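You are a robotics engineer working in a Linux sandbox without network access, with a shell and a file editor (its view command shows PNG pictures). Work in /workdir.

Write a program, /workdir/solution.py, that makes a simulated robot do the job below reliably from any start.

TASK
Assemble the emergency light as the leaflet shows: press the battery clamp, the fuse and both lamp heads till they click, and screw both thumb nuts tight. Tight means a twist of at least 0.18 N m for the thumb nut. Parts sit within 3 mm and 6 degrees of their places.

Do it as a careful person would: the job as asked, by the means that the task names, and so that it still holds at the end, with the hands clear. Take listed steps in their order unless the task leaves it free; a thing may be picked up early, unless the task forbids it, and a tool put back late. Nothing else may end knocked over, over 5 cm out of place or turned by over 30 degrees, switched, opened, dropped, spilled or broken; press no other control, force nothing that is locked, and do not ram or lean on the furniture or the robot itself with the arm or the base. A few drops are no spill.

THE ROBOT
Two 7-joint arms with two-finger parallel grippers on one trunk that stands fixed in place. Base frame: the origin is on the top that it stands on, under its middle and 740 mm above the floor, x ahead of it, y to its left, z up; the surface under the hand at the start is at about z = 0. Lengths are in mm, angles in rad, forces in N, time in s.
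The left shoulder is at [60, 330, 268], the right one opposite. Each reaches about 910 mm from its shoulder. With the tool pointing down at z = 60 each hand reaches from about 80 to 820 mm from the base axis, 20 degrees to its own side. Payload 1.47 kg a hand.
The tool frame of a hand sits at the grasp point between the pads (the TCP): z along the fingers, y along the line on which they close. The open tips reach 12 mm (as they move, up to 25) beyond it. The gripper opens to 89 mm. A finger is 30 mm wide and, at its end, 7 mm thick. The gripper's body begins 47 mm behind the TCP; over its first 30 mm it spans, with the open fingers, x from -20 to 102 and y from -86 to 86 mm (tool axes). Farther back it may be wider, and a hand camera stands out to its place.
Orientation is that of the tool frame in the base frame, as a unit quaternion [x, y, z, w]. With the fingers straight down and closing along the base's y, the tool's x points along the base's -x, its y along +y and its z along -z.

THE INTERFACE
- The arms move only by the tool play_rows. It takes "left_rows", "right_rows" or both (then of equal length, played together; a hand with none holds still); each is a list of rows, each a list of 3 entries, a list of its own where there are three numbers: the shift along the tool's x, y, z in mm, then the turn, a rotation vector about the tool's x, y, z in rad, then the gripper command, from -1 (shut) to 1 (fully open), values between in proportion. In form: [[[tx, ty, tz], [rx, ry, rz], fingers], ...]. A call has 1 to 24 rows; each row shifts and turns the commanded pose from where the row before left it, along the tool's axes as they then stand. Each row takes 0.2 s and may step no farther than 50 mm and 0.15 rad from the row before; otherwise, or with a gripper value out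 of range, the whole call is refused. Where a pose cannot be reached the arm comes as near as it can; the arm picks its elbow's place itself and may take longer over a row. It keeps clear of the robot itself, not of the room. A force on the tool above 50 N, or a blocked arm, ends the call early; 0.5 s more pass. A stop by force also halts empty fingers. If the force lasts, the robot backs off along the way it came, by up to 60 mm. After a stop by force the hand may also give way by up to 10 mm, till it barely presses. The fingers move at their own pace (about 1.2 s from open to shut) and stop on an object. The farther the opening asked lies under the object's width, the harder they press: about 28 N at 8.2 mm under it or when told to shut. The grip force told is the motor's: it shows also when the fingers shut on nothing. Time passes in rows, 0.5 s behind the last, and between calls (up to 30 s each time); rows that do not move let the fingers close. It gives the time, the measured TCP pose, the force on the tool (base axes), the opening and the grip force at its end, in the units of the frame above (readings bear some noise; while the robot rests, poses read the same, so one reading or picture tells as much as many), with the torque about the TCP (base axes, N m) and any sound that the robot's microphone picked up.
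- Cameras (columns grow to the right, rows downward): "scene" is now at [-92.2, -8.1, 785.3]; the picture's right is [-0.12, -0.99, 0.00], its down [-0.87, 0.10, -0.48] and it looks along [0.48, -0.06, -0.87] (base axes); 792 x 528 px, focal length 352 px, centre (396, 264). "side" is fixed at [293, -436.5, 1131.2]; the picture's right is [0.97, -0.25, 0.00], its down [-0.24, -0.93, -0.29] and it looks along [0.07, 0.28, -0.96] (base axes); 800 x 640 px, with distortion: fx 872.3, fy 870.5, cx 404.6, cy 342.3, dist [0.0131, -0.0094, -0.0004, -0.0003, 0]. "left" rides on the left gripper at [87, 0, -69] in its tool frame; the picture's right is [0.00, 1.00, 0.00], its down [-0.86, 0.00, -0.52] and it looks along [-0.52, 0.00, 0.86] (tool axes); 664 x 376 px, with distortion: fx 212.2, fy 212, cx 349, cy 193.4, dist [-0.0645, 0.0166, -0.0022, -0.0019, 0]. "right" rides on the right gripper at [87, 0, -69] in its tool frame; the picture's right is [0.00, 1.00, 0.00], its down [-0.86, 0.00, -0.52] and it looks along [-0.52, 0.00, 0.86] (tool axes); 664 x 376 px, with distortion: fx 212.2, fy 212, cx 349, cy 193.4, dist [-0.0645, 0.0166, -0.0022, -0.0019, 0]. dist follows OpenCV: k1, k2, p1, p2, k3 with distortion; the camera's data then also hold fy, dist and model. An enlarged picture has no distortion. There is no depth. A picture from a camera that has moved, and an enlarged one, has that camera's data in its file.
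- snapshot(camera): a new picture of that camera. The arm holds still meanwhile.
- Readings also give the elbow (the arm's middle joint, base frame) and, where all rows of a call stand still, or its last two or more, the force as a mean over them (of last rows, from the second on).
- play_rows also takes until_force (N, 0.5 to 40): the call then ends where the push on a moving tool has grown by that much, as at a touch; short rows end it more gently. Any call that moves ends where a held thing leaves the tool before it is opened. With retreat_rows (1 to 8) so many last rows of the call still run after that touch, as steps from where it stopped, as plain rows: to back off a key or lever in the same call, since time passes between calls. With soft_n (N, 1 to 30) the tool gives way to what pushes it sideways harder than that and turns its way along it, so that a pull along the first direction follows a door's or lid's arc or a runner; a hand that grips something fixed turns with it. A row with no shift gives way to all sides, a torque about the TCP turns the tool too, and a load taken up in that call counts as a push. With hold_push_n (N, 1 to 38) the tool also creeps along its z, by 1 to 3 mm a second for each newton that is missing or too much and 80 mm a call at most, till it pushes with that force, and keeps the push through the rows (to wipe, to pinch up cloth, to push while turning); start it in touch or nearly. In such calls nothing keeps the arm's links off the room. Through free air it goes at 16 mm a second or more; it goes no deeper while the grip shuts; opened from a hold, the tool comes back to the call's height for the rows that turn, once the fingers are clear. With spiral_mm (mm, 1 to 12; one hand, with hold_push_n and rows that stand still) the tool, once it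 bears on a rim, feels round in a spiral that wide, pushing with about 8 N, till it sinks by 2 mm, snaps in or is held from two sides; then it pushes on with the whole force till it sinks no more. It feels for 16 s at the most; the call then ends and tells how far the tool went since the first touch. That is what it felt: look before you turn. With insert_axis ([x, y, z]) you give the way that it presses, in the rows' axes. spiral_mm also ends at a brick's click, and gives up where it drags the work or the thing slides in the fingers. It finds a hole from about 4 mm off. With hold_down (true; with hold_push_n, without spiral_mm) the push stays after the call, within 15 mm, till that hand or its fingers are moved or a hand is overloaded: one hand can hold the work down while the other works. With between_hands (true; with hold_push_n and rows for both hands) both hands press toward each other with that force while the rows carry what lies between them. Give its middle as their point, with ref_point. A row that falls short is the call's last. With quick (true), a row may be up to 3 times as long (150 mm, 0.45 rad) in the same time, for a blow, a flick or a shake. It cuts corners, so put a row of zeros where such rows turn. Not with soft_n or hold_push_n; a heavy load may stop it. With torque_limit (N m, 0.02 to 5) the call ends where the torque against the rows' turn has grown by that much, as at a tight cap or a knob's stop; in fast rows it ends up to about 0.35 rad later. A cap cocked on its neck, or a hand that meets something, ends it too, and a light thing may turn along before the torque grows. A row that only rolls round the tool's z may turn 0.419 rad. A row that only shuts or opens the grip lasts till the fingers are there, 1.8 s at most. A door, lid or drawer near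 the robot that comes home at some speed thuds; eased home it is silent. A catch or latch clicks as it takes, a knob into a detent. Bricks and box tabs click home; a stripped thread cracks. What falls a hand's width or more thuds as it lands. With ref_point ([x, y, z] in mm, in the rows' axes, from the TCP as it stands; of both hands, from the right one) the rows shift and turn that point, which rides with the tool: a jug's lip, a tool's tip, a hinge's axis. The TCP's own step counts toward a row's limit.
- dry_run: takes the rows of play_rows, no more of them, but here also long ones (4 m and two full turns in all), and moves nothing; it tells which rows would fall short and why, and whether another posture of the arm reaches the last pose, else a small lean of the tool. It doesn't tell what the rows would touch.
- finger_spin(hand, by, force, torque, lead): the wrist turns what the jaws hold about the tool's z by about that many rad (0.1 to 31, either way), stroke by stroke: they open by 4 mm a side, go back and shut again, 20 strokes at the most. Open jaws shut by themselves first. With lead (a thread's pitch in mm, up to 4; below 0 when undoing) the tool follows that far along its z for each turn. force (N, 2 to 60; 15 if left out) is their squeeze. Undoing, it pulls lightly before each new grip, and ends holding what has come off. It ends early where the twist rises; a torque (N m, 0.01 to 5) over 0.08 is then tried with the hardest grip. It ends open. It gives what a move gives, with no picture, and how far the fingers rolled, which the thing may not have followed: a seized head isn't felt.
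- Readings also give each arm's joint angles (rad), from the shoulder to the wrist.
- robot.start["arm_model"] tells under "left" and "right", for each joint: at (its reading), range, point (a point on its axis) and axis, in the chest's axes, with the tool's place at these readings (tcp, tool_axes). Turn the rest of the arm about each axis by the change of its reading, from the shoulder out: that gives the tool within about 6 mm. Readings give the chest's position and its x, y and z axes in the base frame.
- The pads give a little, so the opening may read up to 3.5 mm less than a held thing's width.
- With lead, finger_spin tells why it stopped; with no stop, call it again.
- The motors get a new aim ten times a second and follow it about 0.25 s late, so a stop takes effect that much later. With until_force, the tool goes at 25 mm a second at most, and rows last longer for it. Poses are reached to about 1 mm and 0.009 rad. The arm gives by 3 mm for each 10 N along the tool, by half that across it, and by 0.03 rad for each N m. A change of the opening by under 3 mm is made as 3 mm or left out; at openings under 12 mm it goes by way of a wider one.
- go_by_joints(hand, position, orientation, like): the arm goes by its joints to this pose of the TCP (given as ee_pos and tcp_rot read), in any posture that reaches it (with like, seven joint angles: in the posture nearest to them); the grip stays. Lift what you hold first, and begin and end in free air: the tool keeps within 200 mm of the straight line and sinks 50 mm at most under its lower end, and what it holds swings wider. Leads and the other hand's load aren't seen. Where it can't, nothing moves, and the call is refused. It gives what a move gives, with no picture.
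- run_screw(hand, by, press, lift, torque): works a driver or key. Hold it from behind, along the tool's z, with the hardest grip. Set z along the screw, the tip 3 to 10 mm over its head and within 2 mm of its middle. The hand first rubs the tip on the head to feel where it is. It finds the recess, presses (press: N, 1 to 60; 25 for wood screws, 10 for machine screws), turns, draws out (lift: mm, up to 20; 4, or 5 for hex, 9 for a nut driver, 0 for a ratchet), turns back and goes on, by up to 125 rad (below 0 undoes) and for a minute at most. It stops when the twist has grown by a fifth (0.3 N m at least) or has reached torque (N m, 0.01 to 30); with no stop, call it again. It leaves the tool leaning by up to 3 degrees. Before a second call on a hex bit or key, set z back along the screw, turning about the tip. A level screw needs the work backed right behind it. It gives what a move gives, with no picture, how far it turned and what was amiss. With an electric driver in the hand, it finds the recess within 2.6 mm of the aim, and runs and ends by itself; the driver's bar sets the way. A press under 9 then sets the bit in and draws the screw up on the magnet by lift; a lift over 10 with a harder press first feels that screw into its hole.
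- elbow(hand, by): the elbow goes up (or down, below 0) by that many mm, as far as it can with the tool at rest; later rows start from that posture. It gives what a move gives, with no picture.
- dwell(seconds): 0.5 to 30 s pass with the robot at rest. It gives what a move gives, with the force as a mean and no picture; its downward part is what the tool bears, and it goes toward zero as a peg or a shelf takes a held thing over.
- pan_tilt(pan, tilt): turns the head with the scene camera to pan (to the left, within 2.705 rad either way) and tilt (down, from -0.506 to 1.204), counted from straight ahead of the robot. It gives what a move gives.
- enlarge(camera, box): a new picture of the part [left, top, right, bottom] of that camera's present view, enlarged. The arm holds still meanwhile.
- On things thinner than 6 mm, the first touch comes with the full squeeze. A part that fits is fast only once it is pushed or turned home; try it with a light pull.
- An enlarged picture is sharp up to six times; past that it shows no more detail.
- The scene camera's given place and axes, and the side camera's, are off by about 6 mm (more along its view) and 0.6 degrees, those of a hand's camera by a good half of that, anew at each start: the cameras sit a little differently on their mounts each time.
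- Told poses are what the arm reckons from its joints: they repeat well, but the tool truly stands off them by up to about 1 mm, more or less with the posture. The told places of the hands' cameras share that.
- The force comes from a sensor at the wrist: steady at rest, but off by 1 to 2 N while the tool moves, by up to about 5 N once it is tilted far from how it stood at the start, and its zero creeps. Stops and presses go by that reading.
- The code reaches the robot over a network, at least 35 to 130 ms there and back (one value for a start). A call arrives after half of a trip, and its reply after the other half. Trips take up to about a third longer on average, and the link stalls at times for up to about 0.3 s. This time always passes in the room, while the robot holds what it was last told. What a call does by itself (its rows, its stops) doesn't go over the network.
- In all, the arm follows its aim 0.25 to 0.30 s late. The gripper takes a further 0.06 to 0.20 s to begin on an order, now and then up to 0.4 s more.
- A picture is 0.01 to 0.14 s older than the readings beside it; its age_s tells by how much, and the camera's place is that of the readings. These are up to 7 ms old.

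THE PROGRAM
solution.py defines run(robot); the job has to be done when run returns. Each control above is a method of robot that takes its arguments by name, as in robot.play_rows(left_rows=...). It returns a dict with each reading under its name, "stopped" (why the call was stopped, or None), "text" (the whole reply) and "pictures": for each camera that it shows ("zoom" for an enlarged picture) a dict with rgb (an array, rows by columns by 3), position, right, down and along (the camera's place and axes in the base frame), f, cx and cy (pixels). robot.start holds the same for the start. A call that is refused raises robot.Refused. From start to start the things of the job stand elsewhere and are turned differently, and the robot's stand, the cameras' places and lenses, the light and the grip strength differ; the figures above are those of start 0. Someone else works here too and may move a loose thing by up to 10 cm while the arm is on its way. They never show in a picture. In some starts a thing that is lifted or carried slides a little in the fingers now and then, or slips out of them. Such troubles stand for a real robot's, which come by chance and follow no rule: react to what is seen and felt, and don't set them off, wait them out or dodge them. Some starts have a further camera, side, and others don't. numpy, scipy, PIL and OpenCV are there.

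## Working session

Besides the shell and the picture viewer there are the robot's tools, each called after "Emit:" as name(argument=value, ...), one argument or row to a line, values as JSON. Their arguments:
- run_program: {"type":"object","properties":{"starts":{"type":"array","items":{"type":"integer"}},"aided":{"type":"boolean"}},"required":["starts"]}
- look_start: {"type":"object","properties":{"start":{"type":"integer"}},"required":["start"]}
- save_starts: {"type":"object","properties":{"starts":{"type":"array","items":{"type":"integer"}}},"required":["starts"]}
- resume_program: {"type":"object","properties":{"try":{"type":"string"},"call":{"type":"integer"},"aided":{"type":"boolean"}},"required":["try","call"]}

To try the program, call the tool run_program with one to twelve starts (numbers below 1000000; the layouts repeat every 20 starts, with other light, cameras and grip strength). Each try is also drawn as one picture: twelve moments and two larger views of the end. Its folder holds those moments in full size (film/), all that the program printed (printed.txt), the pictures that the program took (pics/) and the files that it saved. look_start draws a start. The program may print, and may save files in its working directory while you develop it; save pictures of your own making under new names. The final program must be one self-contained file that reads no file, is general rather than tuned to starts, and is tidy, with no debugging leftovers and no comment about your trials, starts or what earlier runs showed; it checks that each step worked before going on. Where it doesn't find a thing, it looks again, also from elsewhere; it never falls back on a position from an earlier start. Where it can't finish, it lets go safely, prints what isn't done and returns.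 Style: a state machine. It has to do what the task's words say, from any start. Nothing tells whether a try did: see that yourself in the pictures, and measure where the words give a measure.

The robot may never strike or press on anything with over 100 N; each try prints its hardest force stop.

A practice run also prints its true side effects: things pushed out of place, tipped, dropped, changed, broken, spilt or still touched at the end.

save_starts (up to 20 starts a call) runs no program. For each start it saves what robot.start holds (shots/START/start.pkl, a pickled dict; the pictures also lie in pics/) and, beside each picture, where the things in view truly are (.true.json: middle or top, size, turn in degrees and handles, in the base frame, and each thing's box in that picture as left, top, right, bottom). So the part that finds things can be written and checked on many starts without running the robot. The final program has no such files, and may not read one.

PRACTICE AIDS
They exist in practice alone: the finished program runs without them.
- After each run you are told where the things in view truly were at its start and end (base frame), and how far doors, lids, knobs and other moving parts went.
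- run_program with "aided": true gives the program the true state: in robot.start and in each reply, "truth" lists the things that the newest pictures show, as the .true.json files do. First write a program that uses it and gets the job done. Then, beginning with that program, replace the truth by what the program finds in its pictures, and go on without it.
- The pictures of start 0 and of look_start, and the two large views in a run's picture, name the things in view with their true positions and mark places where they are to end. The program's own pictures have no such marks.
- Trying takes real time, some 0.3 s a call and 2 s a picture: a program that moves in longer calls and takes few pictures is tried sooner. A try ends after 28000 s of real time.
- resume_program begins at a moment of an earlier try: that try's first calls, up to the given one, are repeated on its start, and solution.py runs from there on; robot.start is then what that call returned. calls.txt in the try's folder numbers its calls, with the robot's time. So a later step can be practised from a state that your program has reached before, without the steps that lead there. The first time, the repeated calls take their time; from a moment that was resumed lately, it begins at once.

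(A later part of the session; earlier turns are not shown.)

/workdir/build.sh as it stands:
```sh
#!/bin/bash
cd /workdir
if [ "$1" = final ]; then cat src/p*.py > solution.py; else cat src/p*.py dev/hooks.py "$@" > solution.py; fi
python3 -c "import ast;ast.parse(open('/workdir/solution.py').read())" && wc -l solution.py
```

```bash
cd /workdir && cat src/p40_job.py
```

```text
# ---------------------------------------------------------------- the job

FREE = 150.0            # an empty hand moves about at this height or more
HIGH = 330.0            # a hand that looks for things stays this high, over the leaflet
NUT_TORQUE, NUT_PITCH = 0.27, 1.0
FINGER_PRESS = 44.0
TROUBLES_A_STEP = 12
NUDGES = ((0, 0), (0, 0), (0, 0.9), (0, -0.9), (1.0, 0), (-1.0, 0))
TABLE = (130, 680, -560, 560)
RIGHT_SIDE, STRAIGHT_AHEAD = (360, -295), (420, 0)
TILE = 200


def step(thing, seat, way, push, fastening=None):
    """seat: where the part ends in the housing's frame; way: how far above that it first meets the others;
    push: how hard it may be pushed in while it is held."""
    return SimpleNamespace(thing=thing, seat=np.array(seat, float), way=way, push=push, fastening=fastening)


LEAFLET = (
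    step(BATTERY, (-40, 0, 6), 16, 12),
    step(CLAMP, (-40, 0, 21.6), 29, 34, "click"),
    step(BOARD, (41, 0, 12), 8, 9),
    step(FUSE, (41, -16, 17.7), 7, 36, "click"),
    step(PLUNGER, (0, 0, 18), 12, 4),
    step(COVER, (0, 0, 24), 18, 12),
    step(NUT, (-STUD_X, 0, 59), 15, 5, "screw"),
    step(NUT, (STUD_X, 0, 59), 15, 5, "screw"),
    step(LAMP, (-SOCKET_X, 0, 24.7), 15.5, 34, "click"),
    step(LAMP, (SOCKET_X, 0, 24.7), 15.5, 34, "click"),
)


def outline(thing, T):
    return corners(T, min(thing.box[0], 200), thing.box[1], 0, thing.top)


class Job:
    """The state machine. Each state is a method that gives the next state."""

    def __init__(self, robot):
        self.robot, latest = robot, dict(robot.start)
        self.hands = {side: Hand(robot, side, latest) for side in ("right", "left")}
        self.hand = self.hands["right"]
        self.todo, self.placed, self.assembly = list(LEAFLET), Shape(), HOUSING.shape
        self.housing, self.housing_sure = None, False
        self.part = self.plan = self.held = None
        self.lost_at = RIGHT_SIDE
        self.begin_step()

    def run(self):
        state = self.find_housing
        while state and self.troubles <= TROUBLES_A_STEP:
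            try:
                state = state()
            except (Trouble, self.robot.Refused) as trouble:
                print("Trouble in %s: %s" % (state.__name__, trouble))
                self.troubles += 1
                state = self.back_off
        self.finish()

    # -------- what is known

    def begin_step(self):
        self.troubles = self.misfits = self.presses = self.looks = 0
        self.fastened, self.seat_turn, self.rest_height = False, 0.0, 0.0
        self.clues, self.tiles = [], None

    @property
    def step(self):
        return self.todo[0]

    @property
    def thing(self):
        return self.step.thing

    @property
    def seat(self):
        return flat(*apply(self.housing, self.step.seat), yaw_of(self.housing) + self.seat_turn)

    @property
    def goal(self):
        """The tool's pose with the held part in its seat."""
        return self.seat @ inv(self.held)

    def planner(self):
        return Planner(self.hands.values(), self.thing, self.seat, self.assembly, self.housing)

    def adopt(self, plan):
        self.plan, self.part = plan, plan.part
        if plan.seats:
            self.seat_turn = yaw_of(plan.target) - yaw_of(self.housing)
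        return self.use(plan.hand)

    def holding(self):
        return self.held is not None and abs(self.plan.hand.gap - self.plan.width) < 3.5

    def check_hold(self):
        if not self.holding():
            raise Trouble("the %s is not in the fingers" % self.thing.name)

    def in_seat(self):
        """Whether the part stands in its seat or on its way in, so that it only needs to be pushed."""
        off, thing = inv(self.seat) @ self.part, self.thing
        deep = off[2, 3] < 2 or thing is NUT
        return (np.linalg.norm(off[:2, 3]) < (3.0 if deep else 1.5) and (deep or self.presses < 2)
                and (not thing.turns or abs(wrap(yaw_of(off), 2 * math.pi / thing.turns)) < 0.1))

    def lose(self, place):
        """The part lies somehow, most likely near this place: plan the search for it."""
        self.lost_at = x, y = tuple(place[:2])
        x0, x1, y0, y1 = TABLE
        steps = TILE * np.arange(-5, 6)
        tiles = [(u, v, side) for u, v, side in lattice(x + steps, y + steps, (0, 1))
                 if x0 - 40 < u < x1 + 40 and y0 < v < y1]
        self.tiles = sorted(tiles, key=lambda tile: math.hypot(tile[0] - x, tile[1] - y) + 1.2 * TILE * tile[2])
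        self.clues = [self.lost_at]

    def floors(self, x, y, slack):
        """The heights on which a part near this place may lie."""
        along, across, _ = np.abs(apply(inv(self.housing), (x, y, 0)))
        return (2, 30, 58) if along < 160 + slack and across < 50 + slack else (2,)

    # -------- moves

    def park(self, hand):
        if np.linalg.norm(hand.aim[:3, 3] - PARKS[hand.side][:3, 3]) > 5:
            hand.rise(FREE)
            hand.travel(PARKS[hand.side])

    def use(self, hand):
        for other in self.hands.values():
            if other is not hand:
                self.park(other)
        self.hand = hand
        return hand

    def grasp(self):
        hand, grip = self.hand, self.plan.grip
        hand.set_gap(0)
        missed = (inv(hand.pose) @ self.part @ grip)[:3, 3]
        self.held, self.fastened = pose(missed * (1, 0, 1)) @ inv(grip), False
        self.check_hold()

    def release(self):
        self.hand.set_gap(max(12.5, self.plan.width + 8))
        self.held = None

    def lift(self):
        hand = self.use(self.plan.hand)
        hand.rise(hand.aim[2, 3] + CLEAR - lowest(self.thing, hand.aim @ self.held))
        self.check_hold()
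        return hand

    def put_down(self, target):
        hand, tool = self.lift(), target @ inv(self.held)
        hand.travel(raised(tool, CLEAR - lowest(self.thing, target)))
        self.check_hold()
        hand.creep(raised(tool, 20))
        hand.play(hand.line(raised(tool, -2), 2.0), until_force=2)
        self.release()
        hand.rise(FREE)

    def push_in(self, goal):
        """Push the held part down into its seat and let go. Gives the next state."""
        hand, fastening = self.hand, self.step.fastening
        clicks, near = hand.clicks, 9.0 if fastening else 3.0
        short = hand.press(goal, 2.5, self.step.push, near)
        self.fastened = fastening is None or (fastening == "click" and hand.clicks > clicks)
        self.check_hold()
        if short > near and hand.clicks == clicks:
            self.misfits += 1
            raise Trouble("the %s stops %.1f mm short" % (self.thing.name, short))
        self.release()
        self.rest_height = max(0.0, short)
        return self.check if self.fastened else self.screw if fastening == "screw" else self.press_home

    # -------- looks

    def look(self, points, margin=0.0):
        view = self.hand.look(points, margin)
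        if self.held is not None and self.hand is self.plan.hand:
            view.blockers.append((self.thing.whole, view.tool @ self.held))
        return view

    def scene_view(self):
        for hand in self.hands.values():
            self.park(hand)
        return View(self.robot.snapshot(camera="scene")["pictures"]["scene"])

    def survey(self, x, y, span, first=0, oblique=False):
        """Views of a square on the table from high above, each from another side."""
        hand = self.hands["left" if y > 60 else "right"]
        aside, lean = (-60, 0.0) if oblique else (90, 0.3)
        for yaw in np.roll((-math.pi / 2, math.pi / 2, 0, math.pi), -int(first)):
            T = pointing_down(x + aside * math.cos(yaw), y + aside * math.sin(yaw), HIGH, yaw, lean)
            if hand.arm.solve(T) is not None:
                self.use(hand).rise(FREE)
                hand.travel(T)
                yield self.look(corners(flat(x, y, 0), span, span, 0, 30))

    def wide_view(self, place):
        """A wide view of a place, each time from another side, and the part of the table that it shows."""
        x, y = place
        return next(self.survey(x, y, 360, self.looks % 3)), (x - 200, x + 200, y - 190, y + 190)

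    def sight_part(self, slack, shape=None):
        """A close look at the part where it is believed to be, to within `slack` mm. Tells if it is there."""
        thing, T, shape = self.thing, self.part, shape or self.thing.shape
        view = self.look(outline(thing, T), slack + 7)
        view.blockers.append((self.assembly, self.housing))
        turn = min(0.25, 3 * slack / thing.size) if thing.turns or tilt_of(T) else 0
        top = pose(apply(T, (0, 0, thing.top)))
        found = fit([view], shape, T, top, (1, 1, 0.5, 0.01, 0.01, turn / 5))
        if slack > 2 or found.share < 0.6:
            found = locate(view, shape, T, top, (slack, slack, 0, 0, 0, turn),
                           (20, 20, 0.5, 0.01, 0.01, 2 * turn), max(thing.box))
        moved = inv(top) @ found.T @ inv(T) @ top
        self.part = top @ flat(*moved[:2, 3], 0, yaw_of(moved)) @ inv(top) @ T
        return found.share > 0.55 and colour_at(view, thing, found.T) > 0.4

    def confirm_part(self, slack, shape=None):
        if not self.sight_part(slack, shape):
            raise Trouble("the %s is not where it was seen" % self.thing.name)

    def sight_held(self, view):
        """Measure how the part sits in the fingers, where it may have slid."""
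        thing, T = self.thing, view.tool @ self.held
        view.blockers = view.blockers[:1] + [(self.assembly, self.housing)]
        pads = flat(*apply(view.tool, (0, 0, tip_reach(self.plan.width) - 8)), heading(view.tool))
        found = fit([view], thing.whole, T, pads, (0.5, 0.5, 1.0, 0.01, 0.02, 0.01))
        if found.share < 0.45:
            slid = locate(view, thing.whole, T, pads, (5, 0, 14, 0, min(0.3, 30 / thing.size), 0),
                          (3, 0.5, 10, 0.01, 0.3, 0.01), max(thing.box))
            found = slid if slid.share > found.share + 0.08 else found
        if found.share < 0.45:
            raise Trouble("cannot see how the %s sits in the fingers" % thing.name)
        self.held = inv(view.tool) @ found.T
        view.blockers[1] = (thing.whole, found.T)

    def sight_housing(self, view):
        """Measure the housing anew, exactly around the present seat."""
        T, frame = flat(*self.housing[:2, 3], 0, yaw_of(self.housing)), self.seat
        for slack in (4, 40):
            found = locate(view, self.assembly, T, frame, (slack, slack, 0, 0, 0, slack / 300),
                           (slack, slack, 0.4, 0.002, 0.002, slack / 200), 200)
            if found.share > 0.6:
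                view.blockers.append((self.placed, found.T))
                self.housing = fit([view], HOUSING.shape, found.T, frame, (0.7, 0.7, 0.2, 0.001, 0.001, 0.002)).T
                view.blockers.pop()
                return
        self.housing_sure = False
        raise Trouble("the housing is not where it was seen")

    # -------- states

    def resume(self):
        if not self.housing_sure:
            return self.find_housing
        if any(hand.correction is None for hand in self.hands.values()):
            return self.calibrate_camera
        if not self.todo:
            return None
        if self.holding():
            return self.carry if self.plan.seats else self.set_aside
        return self.find if self.tiles is None else self.search

    def find_housing(self):
        view, region = self.wide_view(STRAIGHT_AHEAD) if self.looks % 2 else (self.scene_view(), TABLE)
        self.looks += 1
        score, T = spot(view, HOUSING, self.assembly, [pose()], region, 2, 1)[0]
        if score < 0.4:
            raise Trouble("the housing does not show")
        if self.placed.rows and abs(wrap(yaw_of(T) - yaw_of(self.housing))) > math.pi / 2:
            T = T @ flat(0, 0, 0, math.pi)
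        self.housing, self.housing_sure = T, True
        return self.resume

    def calibrate_camera(self):
        """Look at the empty housing from all round, which tells where the hand's camera truly sits."""
        hand = self.use(self.hands["left" if self.hands["left"].correction is None else "right"])
        sense = 1 if hand.side == "right" else -1
        along = wrap(yaw_of(self.housing) + math.pi / 2, math.pi)
        H, views, poses = self.housing, [], []
        self.housing_sure = False
        for turns, shift, z in ((1, 0, 150), (2, 0, 150), (3, 0, 150), (3, 60, 130), (3, -70, 180)):
            spot_on = flat(*H[:2, 3], 0, along) @ pose((0, sense * shift, 20))
            T = pointing_down(*spot_on[:2, 3], z, along + sense * turns * math.pi / 2)
            (hand.move if views else hand.travel)(T)
            view = hand.look(spot_on[:3, 3], 75)
            spans = (18, 18, 13, 0, 0, 0.02) if views else (45, 45, 13, 0, 0, 0.08)
            found = locate(view, HOUSING.shape, H, spot_on, spans, (20, 20, 10, 0.02, 0.02, 0.1), 200)
            if found.share < 0.5:
                raise Trouble("the housing is not where it was seen")
            H = H if views else flat(*found.T[:2, 3], 0, yaw_of(found.T))
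            views.append(view)
            poses.append(found.T)
        correction, H, share = calibrate(views, poses)
        if share < 0.85:
            raise Trouble("the views of the housing do not agree")
        hand.correction, self.housing, self.housing_sure = correction, H, True
        self.begin_step()
        return self.resume

    def find(self):
        """Look for the part standing as it was laid out; after a few looks, search for it anywhere."""
        thing, large = self.thing, self.thing.size > 100
        if self.looks >= 3:
            self.lose(self.lost_at)
            return self.search
        view, region = (self.scene_view(), TABLE) if large else self.wide_view(RIGHT_SIDE)
        self.looks += 1
        guesses = spot(view, thing, thing.shape, [pose((0, 0, thing.floor))], region, 2 if large else 1, 4)
        alike = sum(left.thing is thing for left in self.todo)
        if guesses[alike - 1][0] > guesses[0][0] - 0.15:
            guesses[:alike] = sorted(guesses[:alike], key=lambda g: np.linalg.norm((g[1] - self.seat)[:2, 3]))
        for score, self.part in guesses:
            if score > 0.42 and (large or self.sight_part(5)):
                return self.pick
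        return self.find

    def pick(self):
        """Take an upright part with the usual grip."""
        thing, plan = self.thing, self.planner().usual(self.part)
        if not self.in_seat() and fouls(plan.part @ plan.grip, plan.width + 13, self.assembly, self.housing):
            return self.salvage
        hand = self.adopt(plan)
        hand.rise(FREE)
        hand.travel(raised(self.part @ plan.grip, CLEAR - self.part[2, 3]))
        hand.set_gap(plan.width + 13)
        self.confirm_part(35 if thing.size > 100 else 8)
        hand.move(raised(self.part @ plan.grip, CLEAR - self.part[2, 3]))
        hand.creep(raised(self.part @ plan.grip, thing.depth + 10))
        self.confirm_part(2)
        hand.move(raised(self.part @ plan.grip, thing.depth + 6), 3.0)
        hand.creep(self.part @ plan.grip)
        self.grasp()
        if self.in_seat():
            return self.push_in(raised(hand.aim, self.seat[2, 3] - self.part[2, 3]))
        self.presses = 0
        return self.carry

    def carry(self):
        thing, hand = self.thing, self.lift()
        aside = pose()
        if thing is COVER:
            aside = pose(-130 * np.sign(self.housing[0, 1]) * self.housing[:3, 1])
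        hand.travel(aside @ raised(self.goal, CLEAR - self.seat[2, 3]))
        self.check_hold()
        self.sight_held(self.look(outline(thing, hand.pose @ self.held), 14))
        self.sight_housing(self.look(corners(self.seat, 220 if thing is COVER else 130, 100, -10, 10)))
        hand.move(raised(self.goal, CLEAR - self.seat[2, 3]))
        return self.insert

    def insert(self):
        thing, hand, way = self.thing, self.hand, self.step.way
        hand.creep(raised(self.goal, way + 10))
        self.check_hold()
        view = self.look(np.r_[outline(thing, hand.pose @ self.held), outline(thing, self.seat)], 22)
        self.sight_held(view)
        if thing is not COVER:
            self.sight_housing(view)
        goal = pose(self.housing[:3, :2] @ NUDGES[self.misfits % len(NUDGES)]) @ self.goal
        hand.creep(raised(goal, way + 5))
        return self.push_in(goal)

    def press_home(self):
        """Press on the part's top with shut fingers."""
        thing, hand = self.thing, self.hand
        self.presses += 1
        spot_on = thing.grips[0].T[:3, 3] * (1, 1, 0) + (40 if thing is COVER else 0, 0, thing.top + tip_reach(0))
        home = pointing_down(*apply(self.seat, spot_on), heading(hand.aim))
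        hand.rise(home[2, 3] + self.rest_height + 12)
        hand.set_gap(0)
        hand.move(raised(home, self.rest_height + 8), 6.0)
        clicks, clicking = hand.clicks, self.step.fastening == "click"
        short = hand.press(home, 1.5, FINGER_PRESS if clicking else 2 * self.step.push, 12)
        self.fastened = self.fastened or hand.clicks > clicks or short < 0
        hand.rise(home[2, 3] + 14)
        hand.set_gap(thing.grips[0].width + 30)
        return self.check

    def screw(self):
        hand, height = self.hand, self.rest_height
        x, y, z = (self.seat @ grip_on(NUT))[:3, 3]
        for _ in range(7):
            hand.move(pointing_down(x, y, z + max(1.0, height), heading(hand.aim)), 4.0)
            stopped = hand.call("finger_spin", hand=hand.side, by=31, force=15, torque=NUT_TORQUE, lead=NUT_PITCH)
            hand.aim, hand.fingers = hand.pose, 2 * hand.gap / OPEN_GAP - 1
            height = min(height, hand.aim[2, 3] - z)
            if stopped and "twist" in stopped:
                self.fastened = True
                break
        return self.check

    def check(self):
        """Look at the part from two heights and see that it sits in its place."""
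        thing, hand = self.thing, self.hand
        self.lose(self.seat[:3, 3])
        low = self.seat[2, 3] + thing.top + tip_reach(hand.gap) + 10
        hand.rise(low)
        views = [self.look(outline(thing, self.seat), 12)]
        hand.rise(low + 65)
        if tilt_of(hand.aim) < math.pi - 0.1:
            hand.move(pointing_down(*self.seat[:2, 3], low + 65, heading(hand.aim)))
        views.append(self.look(outline(thing, self.seat), 45))
        views[1].blockers.append((thing.shape, self.seat))
        self.sight_housing(views[1])
        views[1].blockers.pop()
        for view in views:
            view.blockers.append((self.assembly, self.housing))
        seat, turn = self.seat, 0.1 if thing.turns else 0
        starts = [seat] + search(views[1], thing.shape, seat, seat, (5, 5, 4, 0, 0, 0), thing.size)
        found = max((fit(views, thing.shape, seat, seat, (4, 4, 4, 0.04, 0.04, turn), start, reaches)
                     for start in starts for reaches in ((4, 3), (12, 8, 5, 3))), key=lambda f: f.share)
        if found.share < 0.5:
            raise Trouble("the %s does not show in its seat" % thing.name)
        off = inv(seat) @ found.T
        middle = apply(off, thing.middle) - thing.middle
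        aside, self.rest_height = np.linalg.norm(middle[:2]), max(0.0, middle[2])
        if aside < 2.3 and -3.0 < middle[2] < 2.0 and np.linalg.norm(rotvec(off)) < 0.08 and self.fastened:
            return self.next_step
        if aside < 2.3 and middle[2] > 1.0 and self.presses < 2 and thing not in (NUT, PLUNGER):
            return self.press_home
        raise Trouble("the %s is not home" % thing.name)

    def next_step(self):
        print("The %s is in place." % self.thing.name)
        self.placed.include(self.thing.shape, self.step.seat)
        self.assembly = Shape().include(HOUSING.shape).include(self.placed, weight=0.5)
        self.todo.pop(0)
        self.begin_step()
        return self.resume

    def back_off(self):
        """After a trouble: get clear, with the part if it is still held."""
        hand = self.hand
        if not self.holding():
            fell, self.held = self.held, None
            if hand.aim[2, 3] < FREE and hand.fingers < 0 and hand.gap > 3:
                hand.set_gap(hand.gap + 8)
            if fell is not None:
                self.lose((hand.pose @ fell)[:3, 3])
                self.park(hand)
            hand.rise(FREE)
        return self.resume

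    def search(self):
        """Look over the table tile by tile for places where the part may lie."""
        thing = self.thing
        if self.clues:
            return self.inspect
        if not self.tiles:
            return None
        x, y, side = self.tiles.pop(0)
        slack = 0.55 * TILE
        for view in itertools.islice(self.survey(x, y, 2 * slack + max(thing.box), side), 1):
            for score, T in spot_tumbled(view, thing, (x, y), slack, self.floors(x, y, slack), 2):
                place = apply(T, thing.middle)[:2]
                if score > 0.3 and len(self.clues) < 3 and all(math.dist(place, clue) > 25 for clue in self.clues):
                    self.clues.append(place)
        return self.search

    def inspect(self):
        """Look at a place from three sides to learn whether and how the part lies there."""
        thing, (x, y) = self.thing, self.clues.pop(0)
        views, guesses, sure = [], [], 0.0
        for view in itertools.islice(self.survey(x, y, max(thing.box) + 70, oblique=True), 3):
            view.blockers.append((self.assembly, self.housing))
            views.append(view)
            guesses += spot_tumbled(view, thing, (x, y), 30, self.floors(x, y, 30), 1 if thing.turns else 2)
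            sure, self.part = recognise(views, thing, guesses)
            if sure < 0.4:
                break
        if len(views) < 2 or sure < 0.55:
            return self.search
        self.lose(apply(self.part, thing.middle))
        if tilt_of(self.part) > 0.08:
            return self.salvage
        self.part = flat(*(apply(self.part, thing.middle) - thing.middle), yaw_of(self.part))
        return self.pick

    def salvage(self):
        """Take a part that lies awry, with whatever grip serves to set it upright."""
        thing = self.thing
        known = [apply(self.part, thing.whole.points), corners(self.housing, *COVER.box[:2], 0, STUD_TOP)]
        plan = self.planner().salvage(self.part, BareTable(self.scene_view(), known), self.troubles)
        hand, tool = self.adopt(plan), plan.part @ plan.grip
        x, y, z = apply(self.part, thing.middle)
        hand.travel(pointing_down(x, y, max(FREE, z + 90), heading(tool), np.clip(lean_of(tool), 0, STEEP[1])))
        hand.set_gap(plan.width + 8)
        self.confirm_part(4, thing.whole)
        tool = self.part @ plan.grip
        hand.travel(raised(tool, CLEAR - lowest(thing, self.part)))
        hand.creep(raised(tool, 4))
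        if hand.play(hand.line(raised(tool, -0.6), 1.5), until_force=2):
            hand.move(raised(hand.aim, 0.6))
        self.grasp()
        self.presses = 0
        return self.resume

    def set_aside(self):
        """Put the part on the bare table, nearer to upright, to take it anew from there."""
        self.troubles += 1
        self.put_down(self.plan.target)
        self.lose(apply(self.plan.target, self.thing.middle))
        return self.search

    def finish(self):
        """Put a held part back where it came from, get the hands clear and tell how far the job got."""
        try:
            if self.holding():
                self.put_down(self.part)
            for hand in self.hands.values():
                self.park(hand)
        except (Trouble, self.robot.Refused) as trouble:
            print("Trouble in finish: %s" % trouble)
        for left in self.todo:
            print("Not done:", left.thing.name)
        if not self.todo:
            print("The emergency light is assembled.")


def run(robot):
    Job(robot).run()
```

```bash
cd /workdir && cat dev/hooks.py dev/dropexp.py dev/ed.py dev/brief.sh
```

```text
# ======== development hooks (not part of the final program)
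import pickle as _pickle, json as _json, time as _time, sys as _sys
from PIL import Image as _Image
np.set_printoptions(suppress=True, linewidth=200)
_LOUD=[True]; _BEST=[0]; _N=[0]; _CALLS=[0]; _JOB=[None]
_TRACE=open('trace.txt','w'); _print=print
def print(*a):
    _print(*a,file=_TRACE,flush=True)
    s=' '.join(map(str,a))
    if _LOUD[0] and (s.startswith(('Trouble','The emerg')) or 'SLID' in s or 'TRUE now' in s and _JOB[0].at_state in('pick','carry','insert') or 'REFUSED' in s): _print('#%d'%_CALLS[0],s[:150])
def fmt(T): return '%s r%s'%(T[:3,3].round(2).tolist(),rotvec(T).round(3).tolist())
def dump(tag,view,items=()):
    _N[0]+=1
    im=(255*(view.rgb/255.)**0.75).astype(np.uint8).copy()
    for sh,T in items:
        e=view.edges(sh,T); d,s=view.find_edges(e.uv,e.normal,4)
        for u,dd,ss in zip(e.uv,d,s):
            cv2.circle(im,(int(u[0]*16),int(u[1]*16)),14,(0,255,0) if (abs(dd)<1.6 and ss>2.5) else (255,0,255),-1,cv2.LINE_AA,4)
    name='d%03d_%s'%(_N[0],tag.replace(' ','-'))
    cv2.putText(im,name,(4,14),0,0.5,(255,255,0),1)
    _Image.fromarray(im).save(name+'.jpg',quality=85)
    meta=dict(T=view.T,told=view.told,tool=getattr(view,'tool',None),items=[T for _,T in items],call=_CALLS[0],gap=_JOB[0].hand.gap)
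    _pickle.dump(meta,open(name+'.pkl','wb'))
    return name[:4]
_TRUTH=[None]; _WHERE={}
def note_truth():
    j=_JOB[0]
    if j is None: return
    tr=_TRUTH[0]; tr=tr['things'] if isinstance(tr,dict) else tr
    if j.held is not None and j.todo:
        mine=j.plan.hand.pose@j.held; c=apply(mine,(0,0,j.thing.top/2))
        t=min(tr,key=lambda t:np.linalg.norm(np.array(t['centre'])-c)+(0 if j.thing.name.split()[-1] in t['name'] else 500))
        d=j.hand.pose[:3,:3].T@(np.array(t['centre'])-c)
        print('  TRUE held',t['name'],'off(tool)',d.round(1).tolist(),'tilt',t['tilt'],'SLID' if np.abs(d).max()>2.2 or t['tilt']>2 else '')
    for t in tr:
        old=_WHERE.setdefault(t['name'],[]); c=np.array(t['centre'])
        if not any(np.linalg.norm(c-o)<3 for o in old):
            if len(old)>=(2 if t['name'] in('thumb nut','lamp head') else 1) and not (j.held is not None and j.thing.name.split()[-1] in t['name']): print('  TRUE now',t['name'],t['centre'],'yaw',t['yaw'],'tilt',t['tilt'])
            old.append(c)
class Spy:
    def __init__(s,robot): s._r=robot; s.start=robot.start; s.Refused=robot.Refused; s.log=open('log.jsonl','w')
    def __getattr__(s,name):
        f=getattr(s._r,name)
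        def call(**kw):
            _CALLS[0]+=1
            try: r=f(**kw)
            except s._r.Refused as e:
                print('   #%d %s REFUSED %s'%(_CALLS[0],name,e)); raise
            extra=[l for l in r['text'].split('\n') if not l.startswith(('time_s','left_','right_','chest','head pan','right joints allow','left joints allow','stops so far'))]
            s.log.write(_json.dumps(dict(n=_CALLS[0],name=name,kw=kw,r={k:v for k,v in r.items() if k not in('pictures','text')},extra=extra),default=str)+'\n'); s.log.flush()
            if r.get('truth') and name in('enlarge','snapshot'): _TRUTH[0]=r['truth']; note_truth()
            if name in ('enlarge','snapshot','dry_run','pan_tilt'):
                if 'heard' in r['text']: print('   #%d'%_CALLS[0],name,extra)
                return r
            h=kw.get('hand') or ('left' if 'left_rows' in kw else 'right')
            opts={k:(round(v,2) if isinstance(v,float) else v) for k,v in kw.items() if k not in ('left_rows','right_rows','position','orientation','like','hand')}
            extra=' | '.join(extra).replace("the force on the tool changed by as much as was asked; the commanded pose now lies on the row's line, as far along as the tool got",'TOUCH')
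            who=_sys._getframe(3).f_code.co_name
            print('   #%d t%.0f %s %s/%s%s p%s F%s gap %s/%s %s'%(_CALLS[0],r['time_s'],h[0],name.replace('play_rows','rows'),who,opts or '',r[h+'_ee_pos'],r[h+'_wrist_force'],r[h+'_finger_gap'],r[h+'_gripper_force'],extra))
            return r
        return call
def _wrap_fn(name):
    f=globals()[name]
    def g(*a,**k):
        t=_time.process_time(); r=f(*a,**k); who=_sys._getframe(1).f_code.co_name
        if name=='spot':
            print('  spot',a[1].name,[(round(s,2),apply(T,a[1].middle).round().tolist(),round(tilt_of(T),1)) for s,T in r[:4]],dump('spot '+a[1].name,a[0],[(a[2],T) for s,T in r[:2]]),'%.1fs'%(_time.process_time()-t))
        elif name=='recognise':
            c=apply(r[1],a[1].middle); tr=_TRUTH[0] or []; tr=tr['things'] if isinstance(tr,dict) else tr
            near=[(x['centre'],x['tilt'],x['yaw']) for x in tr if a[1].name.split()[-1] in x['name'] and np.linalg.norm(c-x['centre'])<70]
            print('  recognise',a[1].name,len(a[0]),'sure %.2f'%r[0],c.round(1).tolist(),'up',r[1][2,:3].round(2).tolist(),'tilt %.0f'%math.degrees(tilt_of(r[1])),'true',near,dump('recog '+a[1].name,a[0][-1],[(a[1].whole,r[1])]),'%.1fs'%(_time.process_time()-t))
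            _pickle.dump(dict(name=a[1].name,true=near,housing=_JOB[0].housing,left=len(_JOB[0].todo),guess=[T for _,T in a[2][:1]],views=[dict(png=cv2.imencode('.png',v.rgb)[1],T=v.T,f=v.f,c=v.c,dist=v.dist,tool=v.tool,gap=_JOB[0].hand.gap) for v in a[0]]),open('recog%03d.pk'%_N[0],'wb'))
        elif who=='refined': pass
        elif name=='calibrate': print('  calibrate',fmt(r[0]),fmt(r[1]),round(r[2],3))
        elif who=='<genexpr>' and _sys._getframe(2).f_code.co_name=='check':
            if r.share>_BEST[0]: _BEST[:]=[r.share]; print('  fit/check d',fmt(inv(a[3])@r.T),'share %.2f n%d'%(r.share,r.count),dump('check '+_JOB[0].todo[0].thing.name,a[0][0],[(a[1],r.T)]))
        elif who!='<genexpr>' or _sys._getframe(2).f_code.co_name!='locate':
            v=a[0][-1] if name=='fit' else a[0]
            print('  %s/%s'%(name,who),'d',fmt(inv(a[3])@r.T@inv(a[2])@a[3]),'at',r.T[:3,3].round(1).tolist(),'share %.2f n%d'%(r.share,r.count),dump(who.strip('<>')+' '+_JOB[0].todo[0].thing.name,v,[(a[1],r.T)]),'%.1fs'%(_time.process_time()-t))
        return r
    globals()[name]=g
for _n in ('spot','fit','locate','calibrate','recognise'): _wrap_fn(_n)
def _wrap_state(name):
    f=getattr(Job,name)
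    def g(self):
        self.at_state=name; _BEST[0]=0; print('==',name,self.todo[0].thing.name if self.todo else '','#%d'%_CALLS[0]); 
        _pickle.dump({k:v for k,v in vars(self).items() if isinstance(v,(np.ndarray,int,float,bool,type(None)))}|dict(left=len(self.todo),side=self.hand.side,state=name,hands={s:(h.correction,h.aim,h.fingers) for s,h in self.hands.items()}),open('state%04d.pkl'%_CALLS[0],'wb'))
        return f(self)
    g.__name__=name; setattr(Job,name,g)
for _n in STATES if 'STATES' in globals() else ('find_housing','calibrate_camera','find','pick','carry','insert','press_home','screw','check','back_off','finish','search','inspect','salvage','set_aside'): _wrap_state(_n)
_adopt=Job.adopt
def adopt(self,p):
    a,b=p.part@p.grip,p.target@p.grip
    print('  plan',p.hand.side,'w',p.width,'pick lean %.2f head %.1f'%(lean_of(a),heading(a)),'put lean %.2f head %.1f'%(lean_of(b),heading(b)),'up',p.target[2,:3].round(2),'at',p.target[:3,3].round(),'seat' if p.seats else '','tips',apply(p.grip,(0,0,tip_reach(p.width))).round(1))
    return _adopt(self,p)
Job.adopt=adopt
def run(robot):
    job=Job(Spy(robot)); _JOB[0]=job
    job.run()
    if job.todo: _print('NOT DONE from',job.thing.name)

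# ======== experiment: drop parts and let the program recover
import random as _random
_LOUD[0]=False
def run(robot):
    job=Job(Spy(robot)); _JOB[0]=job
    rng=_random.Random(int(abs(robot.start['left_ee_pos'][0]*10+robot.start['pictures']['scene']['position'][0]*100)))
    carry=job.carry; seen=set(); log=[]
    def drop():
        k=10-len(job.todo)
        if k in seen: return carry()
        seen.add(k)
        if rng.random()>DROP_SHARE[k]: return carry()
        th,hand=job.thing,job.hand; phase=rng.choice(['lift','travel','travel','tilted','tilted','seat'] if th is not COVER else ['lift','seat'])
        def letgo(): hand.fingers=2*max(12.5,job.plan.width+5)/OPEN_GAP-1
        top=raised(hand.aim,CLEAR-(hand.aim@job.held)[2,3]); over=raised(job.goal,CLEAR-job.seat[2,3])
        if phase=='travel' and abs(wrap(heading(top)-heading(over)))>2: phase='tilted'
        if phase=='lift':
            hand.move(raised(hand.aim,rng.uniform(40,100))); letgo(); hand.play([hand.aim])
        elif phase=='travel':
            hand.move(top); way=hand.line(over,30.); n=rng.randrange(1,max(2,len(way)-5)); rows=[]; way=[hand.aim]+way
            for i,(a,b) in enumerate(zip(way,way[1:])):
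                if i==n: letgo()
                s=inv(a)@b; rows.append([s[:3,3].tolist(),rotvec(s).tolist(),hand.fingers])
            rows=rows[:min(24,n+4)]; hand.call('play_rows',**{hand.side+'_rows':rows}); hand.aim=hand.pose
        elif phase=='tilted':
            hand.move(top); u=rng.random(); p=top[:3,3]*(1-u)+over[:3,3]*u; p[0]=min(p[0],430) if p[1]<-80 else p[0]
            for _ in range(30):
                T=pose(p,rot((0,0,rng.uniform(-3,3)))@rot((rng.uniform(0.4,0.9),0,0))@rot((0,0,rng.uniform(-3,3)))@DOWN)
                if hand.arm.solve(T,1) is not None and lean_of(T)>-0.3: break
            hand.travel(T); letgo(); hand.play([hand.aim])
        else:
            hand.move(top); hand.travel(over); hand.move(raised(over,-rng.uniform(0,1)**2*(CLEAR-job.seat[2,3]-job.step.way-12))); letgo(); hand.play([hand.aim])
        log.append('%s:%s'%(th.name.split()[-1],phase)); print('DROP',th.name,phase,(hand.pose@job.held)[:3,3].round())
        raise Trouble('dropped')
    drop.__name__='carry'; job.carry=drop
    job.run()
    _print(' '.join(log), 'NOT DONE from '+job.thing.name if job.todo else 'DONE')
DROP_SHARE=[.7,.7,.7,.7,.7,.3,.5,.5,.5,.5]
def sub(f,a,b):
    f=f if '/' in f else [x for x in __import__('glob').glob('src/p*.py') if f in x][0]
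    s=open(f).read(); assert s.count(a)==1,(f,a[:60],s.count(a)); open(f,'w').write(s.replace(a,b))
def between(f,a,b,new):
    f=f if '/' in f else [x for x in __import__('glob').glob('src/p*.py') if f in x][0]
    s=open(f).read(); i=s.index(a); j=s.index(b,i) if b else len(s); open(f,'w').write(s[:i]+new+s[j:])
#!/bin/bash
# brief.sh run... : troubles, clicks, truth notes
for r in "$@"; do echo "#### $r"; grep -E 'Trouble|SLID|heard|REFUSED|Not done|assembled|finger_spin|Traceback|Error|stopped' $r/trace.txt | grep -v TOUCH | cut -c1-${W:-210}; done
```

```bash
cd /workdir && ./build.sh
```

```text
1823 solution.py
```

Emit:
run_program(
  starts=[0,15,12,11],
  aided=true,
)

```text
start 0: the program ran to its end; ended at 1024 s after 560 calls; force stops 0; side effects: none; picture: runs/012_start0/film.png
truly, at the start (base frame, mm): emergency light housing middle [453.0, 46.0, 37.0], turned -90.0 degrees; backup battery middle [317.0, -316.0, 26.0], turned -95.0 degrees; charger board middle [325.0, -227.0, 18.0], turned -95.0 degrees; test plunger middle [389.0, -393.0, 29.0], turned -95.0 degrees; light cover middle [348.0, 282.0, 18.0], turned 1.0 degrees; battery clamp middle [311.0, -393.0, 20.0], turned -95.0 degrees; blade fuse middle [238.0, -355.0, 14.0], turned -95.0 degrees; thumb nut middle [251.0, -210.0, 11.0], turned -95.0 degrees; lamp head middle [403.0, -228.0, 33.0], turned -95.0 degrees; thumb nut middle [245.0, -280.0, 11.0], turned -95.0 degrees; lamp head middle [396.0, -313.0, 33.0], turned -95.0 degrees; light parts tray middle [323.0, -302.0, 10.0], turned -95.0 degrees; emergency light leaflet middle [585.0, -344.0, 133.0], turned -90.0 degrees
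truly, at the end (base frame, mm): emergency light housing middle [452.0, 46.0, 37.0], turned -90.0 degrees; backup battery middle [452.0, 86.0, 28.0], turned -90.0 degrees; charger board middle [452.0, 5.0, 26.0], turned -90.0 degrees; test plunger middle [452.0, 46.0, 42.0], turned -95.0 degrees; light cover middle [451.0, 47.0, 42.0], turned 90.0 degrees; battery clamp middle [452.0, 86.0, 38.0], turned -90.0 degrees; blade fuse middle [436.0, 5.0, 28.0], turned 90.0 degrees; thumb nut middle [452.0, 128.0, 66.0], turned -104.0 degrees; lamp head middle [452.0, 174.0, 54.0], turned -96.0 degrees; thumb nut middle [452.0, -36.0, 66.0], turned 62.0 degrees; lamp head middle [451.0, -82.0, 54.0], turned -95.0 degrees; light parts tray middle [323.0, -302.0, 10.0], turned -95.0 degrees; emergency light leaflet middle [585.0, -344.0, 133.0], turned -90.0 degrees
#560 The emergency light is assembled.

start 15: the program ran to its end; ended at 1003 s after 562 calls; force stops 0; side effects: none; picture: runs/012_start15/film.png
truly, at the start (base frame, mm): emergency light housing middle [491.0, -15.0, 37.0], turned -94.0 degrees; backup battery middle [365.0, -367.0, 26.0], turned -84.0 degrees; charger board middle [356.0, -278.0, 18.0], turned -84.0 degrees; test plunger middle [450.0, -429.0, 29.0], turned -84.0 degrees; light cover middle [400.0, 225.0, 18.0], turned 4.0 degrees; battery clamp middle [373.0, -444.0, 20.0], turned -84.0 degrees; blade fuse middle [295.0, -420.0, 14.0], turned -84.0 degrees; thumb nut middle [281.0, -275.0, 11.0], turned -84.0 degrees; lamp head middle [434.0, -265.0, 33.0], turned -84.0 degrees; thumb nut middle [288.0, -345.0, 11.0], turned -84.0 degrees; lamp head middle [442.0, -350.0, 33.0], turned -84.0 degrees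; emergency light leaflet middle [622.0, -420.0, 133.0], turned -90.0 degrees; light parts tray middle [369.0, -352.0, 10.0], turned -84.0 degrees
truly, at the end (base frame, mm): emergency light housing middle [491.0, -16.0, 37.0], turned -94.0 degrees; backup battery middle [494.0, 24.0, 28.0], turned -94.0 degrees; charger board middle [488.0, -57.0, 26.0], turned -94.0 degrees; test plunger middle [491.0, -16.0, 42.0], turned -87.0 degrees; light cover middle [491.0, -16.0, 42.0], turned 86.0 degrees; battery clamp middle [494.0, 24.0, 38.0], turned -94.0 degrees; blade fuse middle [472.0, -56.0, 28.0], turned -94.0 degrees; thumb nut middle [497.0, 66.0, 66.0], turned 75.0 degrees; lamp head middle [501.0, 112.0, 54.0], turned -88.0 degrees; thumb nut middle [485.0, -98.0, 66.0], turned -105.0 degrees; lamp head middle [481.0, -144.0, 54.0], turned -88.0 degrees; light parts tray middle [369.0, -352.0, 10.0], turned -84.0 degrees; emergency light leaflet middle [622.0, -420.0, 133.0], turned -90.0 degrees
#298   TRUE now light cover [341.0, 222.0, 18.0] yaw 4.0 tilt 0
#298 Trouble in pick: the cover is not where it was seen
#562 The emergency light is assembled.

start 12: the program ran to its end; ended at 1032 s after 552 calls; force stops 0; side effects: none; picture: runs/012_start12/film.png
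truly, at the start (base frame, mm): emergency light housing middle [455.0, 43.0, 37.0], turned -78.0 degrees; backup battery middle [316.0, -303.0, 26.0], turned -92.0 degrees; charger board middle [320.0, -213.0, 18.0], turned -92.0 degrees; test plunger middle [391.0, -377.0, 29.0], turned -92.0 degrees; light cover middle [341.0, 296.0, 18.0], turned 10.0 degrees; battery clamp middle [313.0, -380.0, 20.0], turned -92.0 degrees; blade fuse middle [240.0, -345.0, 14.0], turned -92.0 degrees; thumb nut middle [246.0, -200.0, 11.0], turned -92.0 degrees; lamp head middle [399.0, -212.0, 33.0], turned -92.0 degrees; thumb nut middle [243.0, -270.0, 11.0], turned -92.0 degrees; lamp head middle [395.0, -297.0, 33.0], turned -92.0 degrees; light parts tray middle [322.0, -289.0, 10.0], turned -92.0 degrees; emergency light leaflet middle [581.0, -366.0, 133.0], turned -89.0 degrees
truly, at the end (base frame, mm): emergency light housing middle [454.0, 43.0, 37.0], turned -78.0 degrees; backup battery middle [446.0, 82.0, 28.0], turned -78.0 degrees; charger board middle [462.0, 3.0, 26.0], turned -78.0 degrees; test plunger middle [454.0, 43.0, 42.0], turned -95.0 degrees; light cover middle [453.0, 43.0, 42.0], turned 102.0 degrees; battery clamp middle [446.0, 82.0, 38.0], turned -78.0 degrees; blade fuse middle [446.0, 0.0, 28.0], turned 102.0 degrees; thumb nut middle [438.0, 123.0, 66.0], turned -90.0 degrees; lamp head middle [428.0, 168.0, 54.0], turned -87.0 degrees; thumb nut middle [471.0, -37.0, 66.0], turned 89.0 degrees; lamp head middle [480.0, -83.0, 54.0], turned -81.0 degrees; light parts tray middle [322.0, -289.0, 10.0], turned -92.0 degrees; emergency light leaflet middle [581.0, -366.0, 133.0], turned -89.0 degrees
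#208    #208 go_by_joints REFUSED it found no way there; nothing moved
#217   TRUE held blade fuse off(tool) [-3.6, 1.0, 1.8] tilt 3 SLID
#552 The emergency light is assembled.

start 11: the program ran to its end; ended at 334 s after 263 calls; force stops 0; side effects: el fuse is still touched; picture: runs/012_start11/film.png
truly, at the start (base frame, mm): emergency light housing middle [497.0, 87.0, 37.0], turned -108.0 degrees; backup battery middle [384.0, -263.0, 26.0], turned -90.0 degrees; charger board middle [383.0, -173.0, 18.0], turned -90.0 degrees; test plunger middle [462.0, -333.0, 29.0], turned -90.0 degrees; light cover middle [390.0, 341.0, 18.0], turned -3.0 degrees; battery clamp middle [384.0, -340.0, 20.0], turned -90.0 degrees; blade fuse middle [309.0, -309.0, 14.0], turned -90.0 degrees; thumb nut middle [308.0, -164.0, 11.0], turned -90.0 degrees; lamp head middle [461.0, -168.0, 33.0], turned -90.0 degrees; thumb nut middle [308.0, -234.0, 11.0], turned -90.0 degrees; lamp head middle [462.0, -253.0, 33.0], turned -90.0 degrees; light parts tray middle [389.0, -248.0, 10.0], turned -90.0 degrees; emergency light leaflet middle [622.0, -320.0, 133.0], turned -90.0 degrees
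truly, at the end (base frame, mm): emergency light housing middle [497.0, 87.0, 37.0], turned -108.0 degrees; backup battery middle [509.0, 125.0, 28.0], turned -108.0 degrees; charger board middle [484.0, 48.0, 26.0], turned -108.0 degrees; test plunger middle [463.0, -333.0, 29.0], turned -89.0 degrees; light cover middle [390.0, 341.0, 18.0], turned -3.0 degrees; battery clamp middle [509.0, 125.0, 38.0], turned -108.0 degrees; blade fuse middle [310.0, -315.0, 21.0], turned -90.0 degrees; thumb nut middle [308.0, -164.0, 11.0], turned -89.0 degrees; lamp head middle [461.0, -168.0, 33.0], turned -89.0 degrees; thumb nut middle [309.0, -234.0, 11.0], turned -89.0 degrees; lamp head middle [462.0, -253.0, 33.0], turned -89.0 degrees; light parts tray middle [389.0, -248.0, 10.0], turned -89.0 degrees; emergency light leaflet middle [622.0, -320.0, 133.0], turned -90.0 degrees
#207   TRUE held blade fuse off(tool) [-1.0, 0.2, 3.1] tilt 0 SLID
#208   TRUE held blade fuse off(tool) [-2.3, 0.6, 10.9] tilt 0 SLID
#211   TRUE held blade fuse off(tool) [-2.5, 0.3, 11.2] tilt 20 SLID
#212 Trouble in insert: stopped in row 5 (right hand): the force on the tool changed by as much as was asked; the commanded pose now lies on the row's line
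#217   TRUE held blade fuse off(tool) [-2.0, 0.7, 11.4] tilt 20 SLID
#218   TRUE held blade fuse off(tool) [3.0, 0.3, 22.5] tilt 20 SLID
#220 Trouble in insert: stopped in row 16 (right hand): the force on the tool changed by as much as was asked; the commanded pose now lies on the row's lin
#225   TRUE held blade fuse off(tool) [3.6, 1.0, 22.7] tilt 23 SLID
#226   TRUE held blade fuse off(tool) [4.6, 1.0, 20.3] tilt 23 SLID
#228 Trouble in insert: stopped in row 16 (right hand): the force on the tool changed by as much as was asked; the commanded pose now lies on the row's lin
#233   TRUE held blade fuse off(tool) [6.4, 0.8, 22.1] tilt 30 SLID
#233 Trouble in carry: cannot see how the fuse sits in the fingers
#236   TRUE held blade fuse off(tool) [6.4, 0.8, 22.1] tilt 30 SLID
#236 Trouble in carry: cannot see how the fuse sits in the fingers
#239   TRUE held blade fuse off(tool) [6.4, 0.8, 22.1] tilt 30 SLID
#239 Trouble in carry: cannot see how the fuse sits in the fingers
#242   TRUE held blade fuse off(tool) [6.4, 0.8, 22.1] tilt 30 SLID
#242 Trouble in carry: cannot see how the fuse sits in the fingers
#245   TRUE held blade fuse off(tool) [6.4, 0.8, 22.1] tilt 30 SLID
#245 Trouble in carry: cannot see how the fuse sits in the fingers
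#248   TRUE held blade fuse off(tool) [6.4, 0.8, 22.1] tilt 30 SLID
#248 Trouble in carry: cannot see how the fuse sits in the fingers
#251   TRUE held blade fuse off(tool) [6.4, 0.8, 22.1] tilt 30 SLID
#251 Trouble in carry: cannot see how the fuse sits in the fingers
#254   TRUE held blade fuse off(tool) [6.5, 0.7, 22.0] tilt 30 SLID
#254 Trouble in carry: cannot see how the fuse sits in the fingers
#257   TRUE held blade fuse off(tool) [6.4, 0.8, 22.1] tilt 30 SLID
#257 Trouble in carry: cannot see how the fuse sits in the fingers
#260   TRUE held blade fuse off(tool) [6.5, 0.7, 22.0] tilt 30 SLID
#260 Trouble in carry: cannot see how the fuse sits in the fingers
#263 Trouble in finish: stopped in row 18 (right hand): the force on the tool changed by as much as was asked; the commanded pose now lies on the row's lin
NOT DONE from fuse
```

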